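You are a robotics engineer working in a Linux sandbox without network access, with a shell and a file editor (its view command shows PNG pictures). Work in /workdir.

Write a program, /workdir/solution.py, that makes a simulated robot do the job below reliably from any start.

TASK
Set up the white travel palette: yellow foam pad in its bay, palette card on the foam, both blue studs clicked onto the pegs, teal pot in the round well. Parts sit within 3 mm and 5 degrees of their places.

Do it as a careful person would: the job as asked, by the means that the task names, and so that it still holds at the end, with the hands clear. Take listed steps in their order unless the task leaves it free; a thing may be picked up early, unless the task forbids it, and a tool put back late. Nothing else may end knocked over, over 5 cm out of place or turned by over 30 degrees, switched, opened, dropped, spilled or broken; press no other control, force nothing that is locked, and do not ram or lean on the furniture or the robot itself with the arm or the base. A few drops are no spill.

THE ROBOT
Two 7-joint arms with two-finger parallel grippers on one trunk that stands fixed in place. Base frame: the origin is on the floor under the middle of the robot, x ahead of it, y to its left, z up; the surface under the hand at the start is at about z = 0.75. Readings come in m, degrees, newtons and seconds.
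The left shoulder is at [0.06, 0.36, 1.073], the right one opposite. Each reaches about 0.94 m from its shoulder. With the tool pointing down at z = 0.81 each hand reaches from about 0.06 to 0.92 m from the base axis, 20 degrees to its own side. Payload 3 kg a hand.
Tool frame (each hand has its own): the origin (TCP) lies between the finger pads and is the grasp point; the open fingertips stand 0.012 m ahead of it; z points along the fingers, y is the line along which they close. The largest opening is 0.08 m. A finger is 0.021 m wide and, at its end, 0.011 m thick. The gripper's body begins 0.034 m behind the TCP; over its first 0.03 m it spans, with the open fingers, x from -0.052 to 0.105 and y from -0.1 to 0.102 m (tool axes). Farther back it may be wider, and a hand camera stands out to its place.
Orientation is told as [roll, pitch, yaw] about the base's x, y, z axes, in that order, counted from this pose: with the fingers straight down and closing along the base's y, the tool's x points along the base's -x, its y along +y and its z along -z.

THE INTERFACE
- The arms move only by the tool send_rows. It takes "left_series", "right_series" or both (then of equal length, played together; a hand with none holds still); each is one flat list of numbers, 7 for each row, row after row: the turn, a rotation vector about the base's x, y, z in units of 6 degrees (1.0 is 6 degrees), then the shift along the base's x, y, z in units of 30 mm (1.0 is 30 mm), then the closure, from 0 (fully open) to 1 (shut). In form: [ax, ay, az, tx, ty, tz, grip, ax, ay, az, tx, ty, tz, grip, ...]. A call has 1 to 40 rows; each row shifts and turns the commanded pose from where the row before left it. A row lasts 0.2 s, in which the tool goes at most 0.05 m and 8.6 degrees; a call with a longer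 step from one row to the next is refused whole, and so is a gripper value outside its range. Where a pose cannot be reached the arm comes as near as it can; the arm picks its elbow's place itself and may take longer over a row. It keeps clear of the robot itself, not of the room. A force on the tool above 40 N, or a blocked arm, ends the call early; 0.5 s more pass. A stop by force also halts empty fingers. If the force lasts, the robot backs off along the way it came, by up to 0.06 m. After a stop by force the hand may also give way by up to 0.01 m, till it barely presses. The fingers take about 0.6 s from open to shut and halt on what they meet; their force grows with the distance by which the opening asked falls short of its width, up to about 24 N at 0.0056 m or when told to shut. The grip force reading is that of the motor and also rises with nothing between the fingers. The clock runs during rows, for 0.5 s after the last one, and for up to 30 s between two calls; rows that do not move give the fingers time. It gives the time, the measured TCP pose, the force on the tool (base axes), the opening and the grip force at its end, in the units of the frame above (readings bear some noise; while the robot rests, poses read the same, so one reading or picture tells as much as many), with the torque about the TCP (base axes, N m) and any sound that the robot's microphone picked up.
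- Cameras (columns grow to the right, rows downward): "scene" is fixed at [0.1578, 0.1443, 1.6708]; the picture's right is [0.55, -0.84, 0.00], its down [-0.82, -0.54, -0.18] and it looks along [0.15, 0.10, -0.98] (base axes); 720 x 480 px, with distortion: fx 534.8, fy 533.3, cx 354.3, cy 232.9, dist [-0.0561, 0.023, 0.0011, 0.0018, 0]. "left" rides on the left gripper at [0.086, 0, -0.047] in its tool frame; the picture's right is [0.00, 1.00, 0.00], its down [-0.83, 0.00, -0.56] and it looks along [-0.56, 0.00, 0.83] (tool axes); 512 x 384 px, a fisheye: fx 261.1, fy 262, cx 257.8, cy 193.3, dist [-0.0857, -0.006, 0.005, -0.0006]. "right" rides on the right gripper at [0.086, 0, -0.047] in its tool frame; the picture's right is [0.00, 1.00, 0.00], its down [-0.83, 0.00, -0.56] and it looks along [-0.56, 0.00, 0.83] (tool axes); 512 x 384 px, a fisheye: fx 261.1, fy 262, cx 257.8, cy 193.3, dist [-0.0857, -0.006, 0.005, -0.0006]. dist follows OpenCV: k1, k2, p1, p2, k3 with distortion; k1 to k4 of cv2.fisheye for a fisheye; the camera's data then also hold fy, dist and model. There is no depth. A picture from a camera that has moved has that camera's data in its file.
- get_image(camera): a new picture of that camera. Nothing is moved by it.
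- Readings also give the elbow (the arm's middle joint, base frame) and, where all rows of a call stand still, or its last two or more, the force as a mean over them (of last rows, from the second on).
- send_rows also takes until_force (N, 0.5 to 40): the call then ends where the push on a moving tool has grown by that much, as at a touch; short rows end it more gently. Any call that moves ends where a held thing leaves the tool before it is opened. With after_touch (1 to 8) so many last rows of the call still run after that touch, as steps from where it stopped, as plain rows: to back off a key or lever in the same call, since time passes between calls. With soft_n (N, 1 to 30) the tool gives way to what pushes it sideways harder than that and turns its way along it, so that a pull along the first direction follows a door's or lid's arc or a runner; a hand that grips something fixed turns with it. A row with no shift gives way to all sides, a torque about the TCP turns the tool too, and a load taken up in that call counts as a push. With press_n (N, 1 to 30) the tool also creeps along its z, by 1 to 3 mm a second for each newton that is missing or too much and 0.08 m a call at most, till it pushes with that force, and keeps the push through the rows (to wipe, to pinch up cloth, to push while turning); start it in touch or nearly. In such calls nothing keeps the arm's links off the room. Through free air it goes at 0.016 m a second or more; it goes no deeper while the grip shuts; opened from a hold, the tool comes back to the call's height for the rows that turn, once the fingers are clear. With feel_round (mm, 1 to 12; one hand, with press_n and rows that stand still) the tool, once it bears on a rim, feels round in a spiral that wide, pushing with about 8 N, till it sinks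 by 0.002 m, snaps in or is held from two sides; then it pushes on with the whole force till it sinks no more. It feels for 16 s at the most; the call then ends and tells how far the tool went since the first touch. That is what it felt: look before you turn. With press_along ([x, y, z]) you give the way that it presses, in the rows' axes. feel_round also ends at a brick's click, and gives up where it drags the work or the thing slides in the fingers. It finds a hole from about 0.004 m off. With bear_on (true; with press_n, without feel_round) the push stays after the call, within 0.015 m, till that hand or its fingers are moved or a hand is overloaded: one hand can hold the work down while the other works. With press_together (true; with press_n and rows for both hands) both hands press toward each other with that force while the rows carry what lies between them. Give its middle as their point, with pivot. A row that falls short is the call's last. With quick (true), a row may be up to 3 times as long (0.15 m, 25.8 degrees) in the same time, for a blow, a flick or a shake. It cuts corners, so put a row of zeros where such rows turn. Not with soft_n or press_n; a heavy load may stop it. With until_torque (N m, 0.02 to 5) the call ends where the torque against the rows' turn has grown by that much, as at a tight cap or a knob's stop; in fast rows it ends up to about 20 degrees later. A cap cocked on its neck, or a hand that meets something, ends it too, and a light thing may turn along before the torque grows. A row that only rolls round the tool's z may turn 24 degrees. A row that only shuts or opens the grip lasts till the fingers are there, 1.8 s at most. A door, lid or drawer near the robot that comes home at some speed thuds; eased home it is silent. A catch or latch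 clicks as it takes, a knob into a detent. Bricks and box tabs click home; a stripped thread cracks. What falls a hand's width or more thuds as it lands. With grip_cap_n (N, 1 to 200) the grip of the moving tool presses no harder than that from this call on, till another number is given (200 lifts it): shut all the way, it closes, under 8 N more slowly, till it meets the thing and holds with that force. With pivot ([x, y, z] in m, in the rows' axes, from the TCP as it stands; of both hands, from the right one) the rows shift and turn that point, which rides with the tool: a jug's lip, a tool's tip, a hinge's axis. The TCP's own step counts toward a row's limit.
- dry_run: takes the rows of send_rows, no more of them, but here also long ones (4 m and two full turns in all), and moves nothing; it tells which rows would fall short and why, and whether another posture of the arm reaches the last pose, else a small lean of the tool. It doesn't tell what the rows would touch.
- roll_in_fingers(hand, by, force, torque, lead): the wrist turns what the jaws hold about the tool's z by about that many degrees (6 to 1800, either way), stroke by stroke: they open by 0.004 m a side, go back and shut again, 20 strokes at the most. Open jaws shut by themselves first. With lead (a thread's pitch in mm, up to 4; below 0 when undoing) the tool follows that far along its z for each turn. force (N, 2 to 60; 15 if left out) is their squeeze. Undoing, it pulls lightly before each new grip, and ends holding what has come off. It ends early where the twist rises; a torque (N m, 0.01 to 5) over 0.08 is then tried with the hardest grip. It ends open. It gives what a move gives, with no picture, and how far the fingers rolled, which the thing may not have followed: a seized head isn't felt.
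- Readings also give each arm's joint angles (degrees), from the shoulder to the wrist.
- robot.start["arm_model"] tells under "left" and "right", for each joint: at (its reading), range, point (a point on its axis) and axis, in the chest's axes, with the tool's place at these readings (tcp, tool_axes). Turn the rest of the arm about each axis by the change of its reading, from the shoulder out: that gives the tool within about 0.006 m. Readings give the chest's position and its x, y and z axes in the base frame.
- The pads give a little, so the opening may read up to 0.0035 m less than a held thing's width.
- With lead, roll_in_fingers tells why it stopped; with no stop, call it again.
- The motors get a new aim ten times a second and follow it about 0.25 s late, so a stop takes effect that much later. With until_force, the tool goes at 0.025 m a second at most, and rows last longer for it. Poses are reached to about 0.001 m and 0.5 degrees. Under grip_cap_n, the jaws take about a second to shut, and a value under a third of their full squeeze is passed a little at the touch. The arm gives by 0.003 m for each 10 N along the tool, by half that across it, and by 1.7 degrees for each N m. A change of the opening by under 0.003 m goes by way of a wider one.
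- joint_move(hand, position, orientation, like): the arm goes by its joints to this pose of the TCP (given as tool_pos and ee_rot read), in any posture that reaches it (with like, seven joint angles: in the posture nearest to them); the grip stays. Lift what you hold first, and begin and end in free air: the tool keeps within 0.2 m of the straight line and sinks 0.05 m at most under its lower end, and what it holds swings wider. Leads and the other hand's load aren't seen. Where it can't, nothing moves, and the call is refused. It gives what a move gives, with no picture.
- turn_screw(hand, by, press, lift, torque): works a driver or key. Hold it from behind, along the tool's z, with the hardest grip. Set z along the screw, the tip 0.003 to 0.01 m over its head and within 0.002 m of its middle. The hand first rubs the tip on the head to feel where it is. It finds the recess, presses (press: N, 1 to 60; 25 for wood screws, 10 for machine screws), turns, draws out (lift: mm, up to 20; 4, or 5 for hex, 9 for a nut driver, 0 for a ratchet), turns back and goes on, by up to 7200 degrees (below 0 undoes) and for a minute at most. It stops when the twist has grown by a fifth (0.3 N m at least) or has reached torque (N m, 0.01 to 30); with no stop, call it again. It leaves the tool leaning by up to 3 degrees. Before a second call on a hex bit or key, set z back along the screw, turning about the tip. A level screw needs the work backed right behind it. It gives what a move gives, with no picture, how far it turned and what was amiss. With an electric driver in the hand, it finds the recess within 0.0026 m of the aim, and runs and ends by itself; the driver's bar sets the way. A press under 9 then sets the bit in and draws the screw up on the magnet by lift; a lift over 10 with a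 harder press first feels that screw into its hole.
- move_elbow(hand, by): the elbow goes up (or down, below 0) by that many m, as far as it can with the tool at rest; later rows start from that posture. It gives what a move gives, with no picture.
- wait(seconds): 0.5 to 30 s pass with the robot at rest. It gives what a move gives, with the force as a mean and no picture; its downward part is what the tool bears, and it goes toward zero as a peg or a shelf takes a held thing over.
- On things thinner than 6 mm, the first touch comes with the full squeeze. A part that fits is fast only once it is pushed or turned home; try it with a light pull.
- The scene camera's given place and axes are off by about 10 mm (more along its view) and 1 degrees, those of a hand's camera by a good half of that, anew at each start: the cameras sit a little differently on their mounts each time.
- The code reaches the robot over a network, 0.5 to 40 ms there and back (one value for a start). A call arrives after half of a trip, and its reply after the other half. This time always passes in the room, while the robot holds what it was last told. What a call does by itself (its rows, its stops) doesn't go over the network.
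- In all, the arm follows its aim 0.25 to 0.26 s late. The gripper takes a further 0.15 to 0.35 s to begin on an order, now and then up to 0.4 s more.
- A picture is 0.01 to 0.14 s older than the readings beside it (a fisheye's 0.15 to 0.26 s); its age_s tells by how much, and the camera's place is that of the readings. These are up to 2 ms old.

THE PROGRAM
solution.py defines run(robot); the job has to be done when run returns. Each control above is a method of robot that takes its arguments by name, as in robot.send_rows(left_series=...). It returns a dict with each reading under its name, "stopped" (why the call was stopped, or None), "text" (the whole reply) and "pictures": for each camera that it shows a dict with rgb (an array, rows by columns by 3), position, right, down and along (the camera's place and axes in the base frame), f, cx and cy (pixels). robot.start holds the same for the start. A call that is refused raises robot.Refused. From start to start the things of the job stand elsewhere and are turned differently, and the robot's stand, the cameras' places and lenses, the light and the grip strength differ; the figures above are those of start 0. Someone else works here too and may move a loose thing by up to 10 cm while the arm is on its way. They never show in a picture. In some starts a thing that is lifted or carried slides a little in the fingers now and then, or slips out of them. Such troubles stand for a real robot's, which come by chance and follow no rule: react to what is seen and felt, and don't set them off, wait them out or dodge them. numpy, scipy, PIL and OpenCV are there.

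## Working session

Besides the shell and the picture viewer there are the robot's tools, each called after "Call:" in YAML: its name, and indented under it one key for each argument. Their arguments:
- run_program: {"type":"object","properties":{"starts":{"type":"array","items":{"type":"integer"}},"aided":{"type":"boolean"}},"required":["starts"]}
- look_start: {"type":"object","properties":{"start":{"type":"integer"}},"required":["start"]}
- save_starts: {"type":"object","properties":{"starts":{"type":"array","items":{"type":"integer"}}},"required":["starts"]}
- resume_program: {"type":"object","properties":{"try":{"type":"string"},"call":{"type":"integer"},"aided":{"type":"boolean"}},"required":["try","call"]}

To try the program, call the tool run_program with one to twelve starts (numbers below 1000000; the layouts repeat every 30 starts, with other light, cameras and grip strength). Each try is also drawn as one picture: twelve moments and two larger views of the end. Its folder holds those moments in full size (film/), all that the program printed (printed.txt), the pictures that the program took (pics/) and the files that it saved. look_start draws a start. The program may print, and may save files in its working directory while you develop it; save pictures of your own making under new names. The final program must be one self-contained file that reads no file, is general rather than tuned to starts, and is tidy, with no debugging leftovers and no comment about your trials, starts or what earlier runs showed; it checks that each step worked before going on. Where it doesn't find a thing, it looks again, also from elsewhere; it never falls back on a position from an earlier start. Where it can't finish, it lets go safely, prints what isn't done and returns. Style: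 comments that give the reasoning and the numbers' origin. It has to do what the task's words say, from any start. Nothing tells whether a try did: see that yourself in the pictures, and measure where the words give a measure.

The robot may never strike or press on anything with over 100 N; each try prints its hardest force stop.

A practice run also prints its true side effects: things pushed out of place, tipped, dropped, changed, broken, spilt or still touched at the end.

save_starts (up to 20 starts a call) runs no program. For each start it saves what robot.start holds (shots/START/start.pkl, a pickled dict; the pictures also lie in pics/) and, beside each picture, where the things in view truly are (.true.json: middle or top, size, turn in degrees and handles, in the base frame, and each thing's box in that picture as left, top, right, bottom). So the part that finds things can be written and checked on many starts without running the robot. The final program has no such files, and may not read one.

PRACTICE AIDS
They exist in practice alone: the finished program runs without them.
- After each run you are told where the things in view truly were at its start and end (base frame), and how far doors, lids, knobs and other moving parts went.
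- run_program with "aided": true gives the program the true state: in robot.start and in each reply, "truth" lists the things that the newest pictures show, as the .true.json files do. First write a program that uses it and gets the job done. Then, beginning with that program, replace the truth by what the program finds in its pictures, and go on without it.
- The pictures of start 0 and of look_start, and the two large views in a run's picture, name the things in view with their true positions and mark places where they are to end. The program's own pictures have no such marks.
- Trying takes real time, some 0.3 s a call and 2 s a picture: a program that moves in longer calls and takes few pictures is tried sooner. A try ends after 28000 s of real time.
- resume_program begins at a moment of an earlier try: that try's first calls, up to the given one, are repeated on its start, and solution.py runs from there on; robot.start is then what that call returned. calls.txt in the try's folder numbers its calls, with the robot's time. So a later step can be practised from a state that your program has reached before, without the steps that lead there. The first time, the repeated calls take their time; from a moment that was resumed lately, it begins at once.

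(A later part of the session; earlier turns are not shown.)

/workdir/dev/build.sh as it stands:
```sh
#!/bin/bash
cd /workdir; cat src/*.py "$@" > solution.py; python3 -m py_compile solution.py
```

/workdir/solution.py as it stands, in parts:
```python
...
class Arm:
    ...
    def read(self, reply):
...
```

Call:
run_program:
  starts: [368,364,380,384,370,371,372,377]
  aided: true

```text
start 368: the program ran to its end; ended at 670 s after 364 calls; force stops 0; side effects: none; picture: runs/033_start368/film.png
truly, at the start (base frame, m): travel palette middle [0.624, 0.167, 0.761], turned -88.0 degrees; yellow foam pad middle [0.811, 0.372, 0.761], turned -85.0 degrees; palette card middle [0.736, 0.142, 0.75], turned -119.0 degrees; teal water pot middle [0.578, -0.03, 0.765], turned -168.0 degrees; blue press stud middle [0.54, 0.241, 0.757], turned -32.0 degrees; blue press stud middle [0.745, 0.263, 0.757], turned 160.0 degrees; model barrel middle [0.828, -0.062, 0.77], turned -90.0 degrees; pad rest middle [0.65, 0.342, 0.757], turned -90.0 degrees; model altar middle [0.865, 0.04, 0.766], turned -118.0 degrees; model crate middle [0.85, -0.135, 0.767], turned -78.0 degrees; round battlement middle [0.44, 0.578, 0.749], turned 0.0 degrees; work mat middle [0.895, -0.04, 0.751], turned -90.0 degrees
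truly, at the end (base frame, m): travel palette middle [0.624, 0.167, 0.761], turned -88.0 degrees; yellow foam pad middle [0.623, 0.189, 0.761], turned -89.0 degrees; palette card middle [0.623, 0.189, 0.764], turned -89.0 degrees; teal water pot middle [0.578, -0.03, 0.765], turned -168.0 degrees; blue press stud middle [0.54, 0.241, 0.757], turned -32.0 degrees; blue press stud middle [0.745, 0.263, 0.757], turned 160.0 degrees; pad rest middle [0.65, 0.342, 0.757], turned -90.0 degrees; model altar middle [0.865, 0.04, 0.766], turned -118.0 degrees; model barrel middle [0.828, -0.062, 0.77], turned -90.0 degrees; model tower middle [0.955, 0.055, 0.788], turned -90.0 degrees; work mat middle [0.895, -0.04, 0.751], turned -90.0 degrees; model wall middle [0.925, -0.038, 0.77], turned -66.0 degrees; palette lid middle [0.94, 0.315, 0.756], turned -83.0 degrees; model crate middle [0.85, -0.135, 0.767], turned -78.0 degrees
truly, parts that move: top desk drawer unit drawer slides from 0 (shut) to 315 (open) mm: 0 at the start, 0 to 0 on the way, 0 at the end; second desk drawer unit drawer slides from 0 (shut) to 315 (open) mm: 0 at the start, 0 to 0 on the way, 0 at the end
pictures 116 robot s 670.4 real s 648

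start 364: the program ran to its end; ended at 636 s after 340 calls; force stops 0; side effects: none; picture: runs/033_start364/film.png
truly, at the start (base frame, m): travel palette middle [0.363, 0.104, 0.761], turned -82.0 degrees; yellow foam pad middle [0.441, 0.434, 0.761], turned 42.0 degrees; palette card middle [0.484, 0.215, 0.75], turned 81.0 degrees; teal water pot middle [0.472, 0.102, 0.765], turned 9.0 degrees; blue press stud middle [0.373, 0.258, 0.757], turned -54.0 degrees; blue press stud middle [0.387, -0.054, 0.757], turned 170.0 degrees; pad rest middle [0.406, 0.348, 0.757], turned -94.0 degrees; model barrel middle [0.578, -0.062, 0.77], turned -90.0 degrees; palette lid middle [0.65, 0.315, 0.756], turned -89.0 degrees; model crate middle [0.6, -0.135, 0.767], turned -78.0 degrees; model altar middle [0.615, 0.04, 0.766], turned -118.0 degrees; work mat middle [0.645, -0.04, 0.751], turned -90.0 degrees; model wall middle [0.675, -0.038, 0.77], turned -66.0 degrees; model tower middle [0.705, 0.055, 0.788], turned -90.0 degrees; bottle cap middle [0.595, -0.315, 0.808], turned -82.0 degrees; model pillar middle [0.71, -0.125, 0.779], turned -65.0 degrees
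truly, at the end (base frame, m): travel palette middle [0.363, 0.104, 0.761], turned -82.0 degrees; yellow foam pad middle [0.36, 0.125, 0.761], turned -82.0 degrees; palette card middle [0.36, 0.127, 0.764], turned 98.0 degrees; teal water pot middle [0.472, 0.102, 0.765], turned 9.0 degrees; blue press stud middle [0.373, 0.258, 0.757], turned -54.0 degrees; blue press stud middle [0.387, -0.054, 0.757], turned 170.0 degrees; pad rest middle [0.406, 0.348, 0.757], turned -94.0 degrees; model altar middle [0.615, 0.04, 0.766], turned -118.0 degrees; bottle cap middle [0.595, -0.315, 0.808], turned -82.0 degrees; model barrel middle [0.578, -0.062, 0.77], turned -90.0 degrees; light flesh paint bottle middle [0.595, -0.315, 0.784], turned -82.0 degrees; work mat middle [0.645, -0.04, 0.751], turned -90.0 degrees; model tower middle [0.705, 0.055, 0.788], turned -90.0 degrees; model crate middle [0.6, -0.135, 0.767], turned -78.0 degrees; model wall middle [0.675, -0.038, 0.77], turned -66.0 degrees; palette lid middle [0.65, 0.315, 0.756], turned -89.0 degrees
truly, parts that move: top desk drawer unit drawer slides from 0 (shut) to 315 (open) mm: 0 at the start, 0 to 0 on the way, 0 at the end; second desk drawer unit drawer slides from 0 (shut) to 315 (open) mm: 0 at the start, 0 to 0 on the way, 0 at the end
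pictures 117 robot s 636.1 real s 625

start 380: the program ran to its end; ended at 898 s after 440 calls; force stops 0; side effects: none; picture: runs/033_start380/film.png
truly, at the start (base frame, m): travel palette middle [0.59, 0.219, 0.761], turned -81.0 degrees; yellow foam pad middle [0.72, 0.288, 0.753], turned 2.0 degrees; palette card middle [0.61, 0.455, 0.764], turned 107.0 degrees; teal water pot middle [0.58, 0.033, 0.765], turned -133.0 degrees; blue press stud middle [0.706, 0.141, 0.757], turned -91.0 degrees; blue press stud middle [0.744, 0.363, 0.757], turned -66.0 degrees; round battlement middle [0.44, 0.628, 0.749], turned 0.0 degrees; blue capped turret middle [0.364, 0.69, 0.761], turned 0.0 degrees; short castle wall middle [0.442, 0.728, 0.761], turned 94.0 degrees; pad rest middle [0.636, 0.414, 0.757], turned -98.0 degrees; gate pier middle [0.368, 0.76, 0.767], turned 7.0 degrees; castle base middle [0.19, 0.695, 0.752], turned 0.0 degrees
truly, at the end (base frame, m): travel palette middle [0.59, 0.219, 0.761], turned -81.0 degrees; yellow foam pad middle [0.586, 0.24, 0.761], turned -81.0 degrees; palette card middle [0.586, 0.241, 0.764], turned 99.0 degrees; teal water pot middle [0.58, 0.033, 0.765], turned -133.0 degrees; blue press stud middle [0.706, 0.141, 0.757], turned -91.0 degrees; blue press stud middle [0.744, 0.363, 0.757], turned -66.0 degrees; pad rest middle [0.636, 0.414, 0.757], turned -98.0 degrees; model altar middle [0.865, 0.09, 0.766], turned -118.0 degrees; model barrel middle [0.828, -0.012, 0.77], turned -90.0 degrees; palette lid middle [0.9, 0.365, 0.756], turned -89.0 degrees; model tower middle [0.955, 0.105, 0.788], turned -90.0 degrees; work mat middle [0.895, 0.01, 0.751], turned -90.0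 degrees; model wall middle [0.925, 0.012, 0.77], turned -66.0 degrees; model crate middle [0.85, -0.085, 0.767], turned -78.0 degrees
truly, parts that move: top desk drawer unit drawer slides from 0 (shut) to 315 (open) mm: 0 at the start, 0 to 0 on the way, 0 at the end; second desk drawer unit drawer slides from 0 (shut) to 315 (open) mm: 0 at the start, 0 to 0 on the way, 0 at the end
pictures 142 robot s 897.6 real s 1068

start 384: the program ran to its end; ended at 876 s after 414 calls; force stops 0; side effects: none; picture: runs/033_start384/film.png
truly, at the start (base frame, m): travel palette middle [0.641, 0.189, 0.761], turned 91.0 degrees; yellow foam pad middle [0.841, 0.31, 0.762], turned -70.0 degrees; palette card middle [0.854, 0.332, 0.761], turned -70.0 degrees; teal water pot middle [0.734, 0.234, 0.765], turned 4.0 degrees; blue press stud middle [0.8, 0.13, 0.757], turned -123.0 degrees; blue press stud middle [0.796, 0.198, 0.757], turned 23.0 degrees; pad rest middle [0.7, 0.392, 0.757], turned -90.0 degrees; round battlement middle [0.49, 0.628, 0.749], turned 0.0 degrees; model barrel middle [0.878, -0.012, 0.77], turned -90.0 degrees; model crate middle [0.9, -0.085, 0.767], turned -78.0 degrees; blue capped turret middle [0.414, 0.69, 0.761], turned 0.0 degrees
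truly, at the end (base frame, m): travel palette middle [0.641, 0.189, 0.761], turned 91.0 degrees; yellow foam pad middle [0.642, 0.167, 0.761], turned -89.0 degrees; palette card middle [0.641, 0.167, 0.764], turned -89.0 degrees; teal water pot middle [0.734, 0.234, 0.765], turned 4.0 degrees; blue press stud middle [0.8, 0.13, 0.757], turned -123.0 degrees; blue press stud middle [0.796, 0.198, 0.757], turned 23.0 degrees; pad rest middle [0.7, 0.392, 0.757], turned -90.0 degrees; model altar middle [0.915, 0.09, 0.766], turned -118.0 degrees; model barrel middle [0.878, -0.012, 0.77], turned -90.0 degrees; palette lid middle [0.965, 0.367, 0.756], turned -90.0 degrees; model tower middle [1.005, 0.105, 0.788], turned -90.0 degrees; work mat middle [0.945, 0.01, 0.751], turned -90.0 degrees; model wall middle [0.975, 0.012, 0.77], turned -66.0 degrees; model crate middle [0.9, -0.085, 0.767], turned -78.0 degrees
truly, parts that move: top desk drawer unit drawer slides from 0 (shut) to 315 (open) mm: 0 at the start, 0 to 0 on the way, 0 at the end; second desk drawer unit drawer slides from 0 (shut) to 315 (open) mm: 0 at the start, 0 to 0 on the way, 0 at the end
pictures 147 robot s 875.6 real s 1057

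start 370: the program ran to its end; ended at 764 s after 398 calls; force stops 0; side effects: none; picture: runs/033_start370/film.png
truly, at the start (base frame, m): travel palette middle [0.595, 0.19, 0.761], turned -91.0 degrees; yellow foam pad middle [0.826, 0.327, 0.765], turned -164.0 degrees; palette card middle [0.808, 0.219, 0.759], turned 173.0 degrees; teal water pot middle [0.684, 0.133, 0.765], turned 122.0 degrees; blue press stud middle [0.743, 0.118, 0.757], turned -159.0 degrees; blue press stud middle [0.58, 0.462, 0.757], turned -74.0 degrees; pad rest middle [0.65, 0.392, 0.757], turned -90.0 degrees; round battlement middle [0.44, 0.628, 0.749], turned 0.0 degrees; model barrel middle [0.828, -0.012, 0.77], turned -90.0 degrees; model crate middle [0.85, -0.085, 0.767], turned -78.0 degrees
truly, at the end (base frame, m): travel palette middle [0.595, 0.19, 0.761], turned -91.0 degrees; yellow foam pad middle [0.594, 0.212, 0.761], turned 89.0 degrees; palette card middle [0.595, 0.213, 0.764], turned 89.0 degrees; teal water pot middle [0.683, 0.132, 0.765], turned 122.0 degrees; blue press stud middle [0.743, 0.118, 0.757], turned -159.0 degrees; blue press stud middle [0.58, 0.462, 0.757], turned -74.0 degrees; pad rest middle [0.65, 0.392, 0.757], turned -90.0 degrees; model altar middle [0.865, 0.09, 0.766], turned -118.0 degrees; model barrel middle [0.828, -0.012, 0.77], turned -90.0 degrees; model tower middle [0.955, 0.105, 0.788], turned -90.0 degrees; work mat middle [0.895, 0.01, 0.751], turned -90.0 degrees; model wall middle [0.925, 0.012, 0.77], turned -66.0 degrees; model crate middle [0.85, -0.085, 0.767], turned -78.0 degrees; palette lid middle [0.933, 0.371, 0.756], turned -88.0 degrees
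truly, parts that move: top desk drawer unit drawer slides from 0 (shut) to 315 (open) mm: 0 at the start, 0 to 0 on the way, 0 at the end; second desk drawer unit drawer slides from 0 (shut) to 315 (open) mm: 0 at the start, 0 to 0 on the way, 0 at the end
pictures 136 robot s 764.1 real s 871

start 371: the program ran to its end; ended at 1339 s after 616 calls; force stops 0; side effects: none; picture: runs/033_start371/film.png
truly, at the start (base frame, m): travel palette middle [0.585, 0.099, 0.761], turned -87.0 degrees; yellow foam pad middle [0.702, 0.303, 0.767], turned -71.0 degrees; palette card middle [0.816, 0.165, 0.762], turned -13.0 degrees; teal water pot middle [0.685, 0.101, 0.765], turned -176.0 degrees; blue press stud middle [0.702, 0.198, 0.757], turned -144.0 degrees; blue press stud middle [0.769, 0.355, 0.757], turned -96.0 degrees; pad rest middle [0.643, 0.326, 0.757], turned -115.0 degrees; model barrel middle [0.828, -0.062, 0.77], turned -90.0 degrees; model crate middle [0.85, -0.135, 0.767], turned -78.0 degrees; round battlement middle [0.44, 0.578, 0.749], turned 0.0 degrees; bottle cap middle [0.845, -0.315, 0.808], turned -82.0 degrees; light flesh paint bottle middle [0.845, -0.315, 0.784], turned -82.0 degrees
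truly, at the end (base frame, m): travel palette middle [0.597, 0.1, 0.761], turned -93.0 degrees; yellow foam pad middle [0.598, 0.121, 0.761], turned -93.0 degrees; palette card middle [0.598, 0.122, 0.764], turned -93.0 degrees; teal water pot middle [0.653, 0.01, 0.765], turned 180.0 degrees; blue press stud middle [0.704, 0.199, 0.757], turned -141.0 degrees; blue press stud middle [0.769, 0.355, 0.757], turned -96.0 degrees; pad rest middle [0.643, 0.326, 0.757], turned -115.0 degrees; model altar middle [0.865, 0.04, 0.766], turned -118.0 degrees; model barrel middle [0.828, -0.062, 0.77], turned -90.0 degrees; work mat middle [0.895, -0.04, 0.751], turned -90.0 degrees; model crate middle [0.85, -0.135, 0.767], turned -78.0 degrees; model tower middle [0.955, 0.055, 0.788], turned -90.0 degrees; model wall middle [0.925, -0.038, 0.77], turned -66.0 degrees; palette lid middle [0.929, 0.274, 0.756], turned -92.0 degrees
truly, parts that move: top desk drawer unit drawer slides from 0 (shut) to 315 (open) mm: 0 at the start, 0 to 0 on the way, 0 at the end; second desk drawer unit drawer slides from 0 (shut) to 315 (open) mm: 0 at the start, 0 to 0 on the way, 0 at the end; third desk drawer unit drawer slides from 0 (shut) to 315 (open) mm: 0 at the start, 0 to 0 on the way, 0 at the end
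pictures 200 robot s 1338.8 real s 1489

start 372: the program ran to its end; ended at 919 s after 525 calls; force stops 0; side effects: none; picture: runs/033_start372/film.png
truly, at the start (base frame, m): travel palette middle [0.641, 0.167, 0.761], turned 82.0 degrees; yellow foam pad middle [0.819, 0.229, 0.76], turned 85.0 degrees; palette card middle [0.841, 0.285, 0.761], turned -177.0 degrees; teal water pot middle [0.775, 0.049, 0.765], turned 75.0 degrees; blue press stud middle [0.673, 0.305, 0.757], turned 113.0 degrees; blue press stud middle [0.779, 0.134, 0.757], turned 179.0 degrees; round battlement middle [0.49, 0.628, 0.749], turned 0.0 degrees; pad rest middle [0.7, 0.392, 0.757], turned -90.0 degrees
truly, at the end (base frame, m): travel palette middle [0.641, 0.167, 0.761], turned 82.0 degrees; yellow foam pad middle [0.638, 0.145, 0.761], turned 82.0 degrees; palette card middle [0.638, 0.145, 0.764], turned 82.0 degrees; teal water pot middle [0.775, 0.049, 0.765], turned 75.0 degrees; blue press stud middle [0.673, 0.305, 0.757], turned 113.0 degrees; blue press stud middle [0.779, 0.134, 0.757], turned 179.0 degrees; pad rest middle [0.7, 0.392, 0.757], turned -90.0 degrees; model altar middle [0.915, 0.09, 0.766], turned -118.0 degrees; model barrel middle [0.878, -0.012, 0.77], turned -90.0 degrees; model tower middle [1.005, 0.105, 0.788], turned -90.0 degrees; palette lid middle [0.952, 0.377, 0.756], turned -90.0 degrees; work mat middle [0.945, 0.01, 0.751], turned -90.0 degrees; model wall middle [0.975, 0.012, 0.77], turned -66.0 degrees; model crate middle [0.9, -0.085, 0.767], turned -78.0 degrees
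truly, parts that move: top desk drawer unit drawer slides from 0 (shut) to 315 (open) mm: 0 at the start, 0 to 0 on the way, 0 at the end; second desk drawer unit drawer slides from 0 (shut) to 315 (open) mm: 0 at the start, 0 to 0 on the way, 0 at the end
pictures 159 robot s 919.5 real s 890

start 377: the program ran to its end; ended at 1012 s after 468 calls; force stops 0; side effects: none; picture: runs/033_start377/film.png
truly, at the start (base frame, m): travel palette middle [0.372, 0.079, 0.761], turned -83.0 degrees; yellow foam pad middle [0.407, 0.289, 0.761], turned 152.0 degrees; palette card middle [0.567, 0.263, 0.762], turned -37.0 degrees; teal water pot middle [0.476, 0.11, 0.765], turned 134.0 degrees; blue press stud middle [0.289, 0.133, 0.757], turned 60.0 degrees; blue press stud middle [0.416, -0.06, 0.757], turned 61.0 degrees; model barrel middle [0.578, -0.062, 0.77], turned -90.0 degrees; pad rest middle [0.406, 0.365, 0.757], turned -100.0 degrees; model crate middle [0.6, -0.135, 0.767], turned -78.0 degrees; model altar middle [0.615, 0.04, 0.766], turned -118.0 degrees; work mat middle [0.645, -0.04, 0.751], turned -90.0 degrees; model wall middle [0.675, -0.038, 0.77], turned -66.0 degrees; model tower middle [0.705, 0.055, 0.788], turned -90.0 degrees; model pillar middle [0.71, -0.125, 0.779], turned -65.0 degrees; bottle cap middle [0.595, -0.315, 0.808], turned -82.0 degrees; light flesh paint bottle middle [0.595, -0.315, 0.784], turned -82.0 degrees
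truly, at the end (base frame, m): travel palette middle [0.372, 0.079, 0.761], turned -83.0 degrees; yellow foam pad middle [0.369, 0.102, 0.761], turned 98.0 degrees; palette card middle [0.369, 0.101, 0.764], turned -83.0 degrees; teal water pot middle [0.484, 0.113, 0.765], turned 127.0 degrees; blue press stud middle [0.289, 0.133, 0.757], turned 60.0 degrees; blue press stud middle [0.416, -0.06, 0.757], turned 61.0 degrees; model altar middle [0.615, 0.04, 0.766], turned -118.0 degrees; model barrel middle [0.578, -0.062, 0.77], turned -90.0 degrees; bottle cap middle [0.595, -0.315, 0.808], turned -82.0 degrees; pad rest middle [0.406, 0.365, 0.757], turned -100.0 degrees; light flesh paint bottle middle [0.595, -0.315, 0.784], turned -82.0 degrees; work mat middle [0.645, -0.04, 0.751], turned -90.0 degrees; model crate middle [0.6, -0.135, 0.767], turned -78.0 degrees; model tower middle [0.705, 0.055, 0.788], turned -90.0 degrees; model wall middle [0.675, -0.038, 0.77], turned -66.0 degrees; palette lid middle [0.665, 0.281, 0.756], turned -93.0 degrees
truly, parts that move: top desk drawer unit drawer slides from 0 (shut) to 315 (open) mm: 0 at the start, 0 to 0 on the way, 0 at the end; second desk drawer unit drawer slides from 0 (shut) to 315 (open) mm: 0 at the start, 0 to 0 on the way, 0 at the end
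pictures 159 robot s 1011.5 real s 1052
```

```bash
cd /workdir && cp -r src dev/src_033; for s in 371 377 380 372; do echo == $s; grep -E "####" runs/033_start$s/log.txt | sed 's/  */ /g; s/#### //; s/ERR.*//; s/\[[-0-9. ]*\] y[-0-9.]*//' | cut -c1-100 | tr '\n' ';' ; echo; done; grep -h SHIFT runs/033_start{368,364,384,370}/log.txt; grep -c "=== checkpoint" runs/033_start*/log.txt
```

```text
== 371
[ 88.3] picked foam pad p9.8 r8.6 m0.99 ;[ 96.6] DROP foam pad [26. 25. 20.] tilt 13 yaw 19 pal [-0. 1.];[ 161.6] picked foam pad p4.7 r13.0 m0.86 ;[ 245.1] picked card p-11.1 r-2.0 m1.00 ;[ 254.0] DROP card [-47. 57. 9.] tilt 16 yaw -5 pal [-0. 0.];[ 370.9] pick FAILED card p-1.3 r16.3 m0.98 ;[ 466.2] SHIFT push [-40. 76. 8.] tilt 17 yaw -6 pal [12. 0.];[ 562.6] SHIFT drag [-45. 62. 8.] tilt 16 yaw 0 pal [ 0. -0.];[ 657.7] SHIFT drag [-41. 64. 0.] tilt 0 yaw 0 pal [-0. -0.];[ 757.2] SHIFT drag [-27. 86. 0.] tilt 0 yaw 1 pal [ 0. -0.];[ 849.0] picked card p0.0 r-0.0 m0.94 ;[ 855.5] DROP card [21. 41. 23.] tilt 8 yaw 7 pal [ 0. -0.];[ 924.1] picked card p-8.1 r-1.3 m0.97 ;[ 931.0] DROP card [-33. 46. 13.] tilt 14 yaw 27 pal [-0. -1.];[ 998.4] picked card p6.5 r12.4 m0.99 ;[1046.0] picked card p-0.0 r0.0 m0.96 ;[1148.0] pick FAILED card p-2.4 r10.4 m1.00 ;[1239.4] SHIFT drag [ 4. 89. 0.] tilt 0 yaw -8 pal [1. 0.];[1311.6] picked card p0.0 r-0.0 m1.00 ;
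== 377
[ 96.8] picked foam pad p3.2 r-9.7 m1.00 ;[ 105.2] DROP foam pad [-43. 19. 22.] tilt 13 yaw -2 pal [ 0. -0.];[ 214.2] picked foam pad p-0.0 r12.7 m0.94 ;[ 288.7] picked card p6.4 r4.4 m1.00 ;[ 297.7] DROP card [-9. 7. 19.] tilt 5 yaw 6 pal [ 0. -0.];[ 365.3] picked card p-4.9 r-0.0 m0.99 ;[ 372.3] DROP card [47. 31. 15.] tilt 0 yaw -22 pal [ 0. -0.];[ 443.6] picked card p0.0 r0.0 m1.00 ;[ 450.3] DROP card [-42. 17. 19.] tilt 5 yaw 5 pal [ 0. -0.];[ 540.6] picked card p4.7 r-0.1 m1.00 ;[ 591.9] picked card p0.0 r0.0 m1.00 ;[ 599.5] DROP card [-45. 44. 12.] tilt 22 yaw -3 pal [ 0. -1.];[ 689.0] pick FAILED card p-1.5 r22.1 m1.00 ;[ 797.2] SHIFT push [-43. 64. -0.] tilt 0 yaw 1 pal [ 0. -0.];[ 907.1] SHIFT drag [-121. 78. -0.] tilt 0 yaw -1 pal [ 0. -0.];[ 987.0] picked card p0.0 r-0.0 m1.00 ;
== 380
[ 93.8] picked foam pad p0.0 r-0.0 m1.00 ;[ 178.4] picked foam pad p0.0 r0.0 m1.00 ;[ 253.1] picked card p0.0 r-0.0 m1.00 ;[ 261.6] DROP card [-10. 20. 19.] tilt 13 yaw -12 pal [0. 0.];[ 329.7] picked card p-2.4 r11.8 m0.99 ;[ 336.6] DROP card [ 6. 3. 20.] tilt 5 yaw 4 pal [0. 1.];[ 402.3] picked card p-5.6 r-0.0 m1.00 ;[ 408.8] DROP card [-35. 64. 8.] tilt 14 yaw -6 pal [0. 1.];[ 529.0] pick FAILED card p-1.4 r13.8 m1.00 ;[ 623.5] SHIFT drag [-36. 68. 0.] tilt 0 yaw 2 pal [0. 0.];[ 722.7] SHIFT drag [-32. 99. 0.] tilt 0 yaw 4 pal [0. 0.];[ 793.7] picked card p0.0 r-0.0 m1.00 ;[ 801.0] DROP card [-2. 11. 19.] tilt 5 yaw -9 pal [0. 1.];[ 871.5] picked card p-5.0 r-0.8 m1.00 ;
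== 372
[ 96.2] picked foam pad p2.0 r-11.0 m0.91 ;[ 147.5] picked foam pad p0.0 r-0.0 m0.99 ;[ 154.9] DROP foam pad [-61. -18. 22.] tilt 13 yaw -18 pal [ 0. -0.];[ 240.4] picked foam pad p-4.4 r13.1 m0.97 ;[ 319.2] picked foam pad p-3.2 r-0.0 m0.85 ;[ 395.6] picked card p11.4 r-0.6 m0.99 ;[ 405.2] DROP card [-37. -18. 19.] tilt 4 yaw 4 pal [ 0. -1.];[ 471.7] picked card p-3.9 r2.0 m1.00 ;[ 542.2] picked card p-3.4 r3.3 m0.94 ;[ 548.2] DROP card [ -0. -15. 20.] tilt 4 yaw 0 pal [ 0. -0.];[ 614.7] pick FAILED card p3.7 r3.6 m1.00 ;[ 679.1] picked card p4.2 r2.0 m1.00 ;[ 751.2] picked card p5.0 r-0.1 m1.00 ;[ 812.1] picked card p0.0 r0.0 m0.96 ;[ 818.7] DROP card [ 4. -28. 15.] tilt 0 yaw -11 pal [ 0. -0.];[ 887.1] picked card p-0.0 r-0.0 m1.00 ;
[ 506.5]     #### SHIFT push [-41. -65.   0.] tilt 0 yaw 0 pal [ 1. -1.]
[ 604.8]     #### SHIFT drag [-40. -98.   0.] tilt 0 yaw 1 pal [ 0. -1.]
[ 777.4]     #### SHIFT drag [-57. -94.   0.] tilt 0 yaw -1 pal [ 0. -1.]
[ 666.1]     #### SHIFT drag [-32.  97.   0.] tilt 0 yaw 2 pal [ 0. -0.]
runs/033_start364/log.txt:8
runs/033_start368/log.txt:9
runs/033_start370/log.txt:10
runs/033_start371/log.txt:15
runs/033_start372/log.txt:12
runs/033_start377/log.txt:11
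runs/033_start380/log.txt:10
runs/033_start384/log.txt:10
```

```bash
cd /workdir && cat > /tmp/unused.py <<'EOF'
import ast,re,collections
s=open('/workdir/solution.py').read(); t=ast.parse(s)
names=collections.Counter(re.findall(r'[A-Za-z_]\w*',s))
for n in ast.walk(t):
    if isinstance(n,(ast.FunctionDef,ast.ClassDef)) and names[n.name]<2: print('unused def',n.name)
    if isinstance(n,ast.Name) and isinstance(n.ctx,ast.Store) and names[n.id]<2: print('unused name',n.id,n.lineno)
    if isinstance(n,ast.FunctionDef):
        st={x.id for x in ast.walk(n) if isinstance(x,ast.Name) and isinstance(x.ctx,ast.Store)}|{a.arg for a in n.args.args}
        ld={x.id for x in ast.walk(n) if isinstance(x,ast.Name) and isinstance(x.ctx,ast.Load)}
        for v in st-ld-{'_','self'}: print('unused local',n.name,v)
EOF
dev/build.sh && python3 /tmp/unused.py; awk 'length>120' solution.py; grep -nE "open\(|pickle|truth|trial|start [0-9]|earlier run" solution.py; wc -l solution.py; sed -n '/^def choose_drag/,/^def awkwardness/p' solution.py
```

```text
unused def run
unused local edges eye
unused local edges eye
unused local edges eye
1684 solution.py
def choose_drag(bench, thing):
    """How to draw a sheet to where the fingers have room beside it: the tool pose that presses
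    on it, and the stroke. The card follows only 0.6 of that, so the tips start at its trailing side."""
    kind = thing.kind
    level = Thing(kind, thing.p * FLAT + bench.level * UP, turn(UP, bearing(thing.R[:, 0])))
    R = reaching(thing.p, bench.easiest(level.moved(HALF_TURN / 2)))
    face, hand = lattice(kind.length, kind.width, 5 * MM), hand_points(0.02, 0.02)[:, None]
    face_now = thing.at(face)[:, None]
    room = level.at(np.vstack([face, lattice(0.04, kind.width + 0.04, 4 * MM)]))[:, None]
    flat = thing.middle[2] - bench.level < kind.height / 2 + 2 * MM
    firm = grown(bench.bare & bench.hull, -5 * MM)

    def way(shift):
        start = np.clip(-shift @ thing.R, [-0.03, -0.012, 0], [0.03, 0.012, 0]) * flat
        press = Thing(None, thing.at(start + UP * kind.height) - TIP * R[:, 2], R)
        stroke = shift / (0.6 if kind is CARD else 0.9)
        in_the_way = np.mean([bench.clearance(face_now + share * shift, thing, 0) < -1.5 * MM
                              for share in np.linspace(0.1, 1, 7)])
        in_the_end = np.mean(bench.clearance(room + shift, thing) < -0.1 * MM)
        bumps = np.mean([bench.clearance(press.at(hand) + share * stroke, thing) < -5 * MM for share in (0, 0.5, 1)])
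        safe = bench.amid(room[:, 0] + shift)
        able = (safe or firm[cell_of(thing.p + stroke)]) and reachable(press.p + stroke, R)
        # Drawn against the palette, the card slides under it and is pinned.
        cost = 300 * (in_the_way + bumps) + 30 * in_the_end + 20 * (not safe) + 100 * (not able)
        return cost + np.linalg.norm(shift) / 0.1, press, stroke

    # What a sheet is propped on may come along, and that must stay within 5 cm of its place.
    distances = (0.015, 0.03, 0.05, 0.08) if flat else (0.015,)
    ways = (way(distance * along(yaw)) for distance in distances for yaw in range(0, 360, 15))
    return min(ways, key=lambda w: w[0])[1:]


def awkwardness(tool):
```

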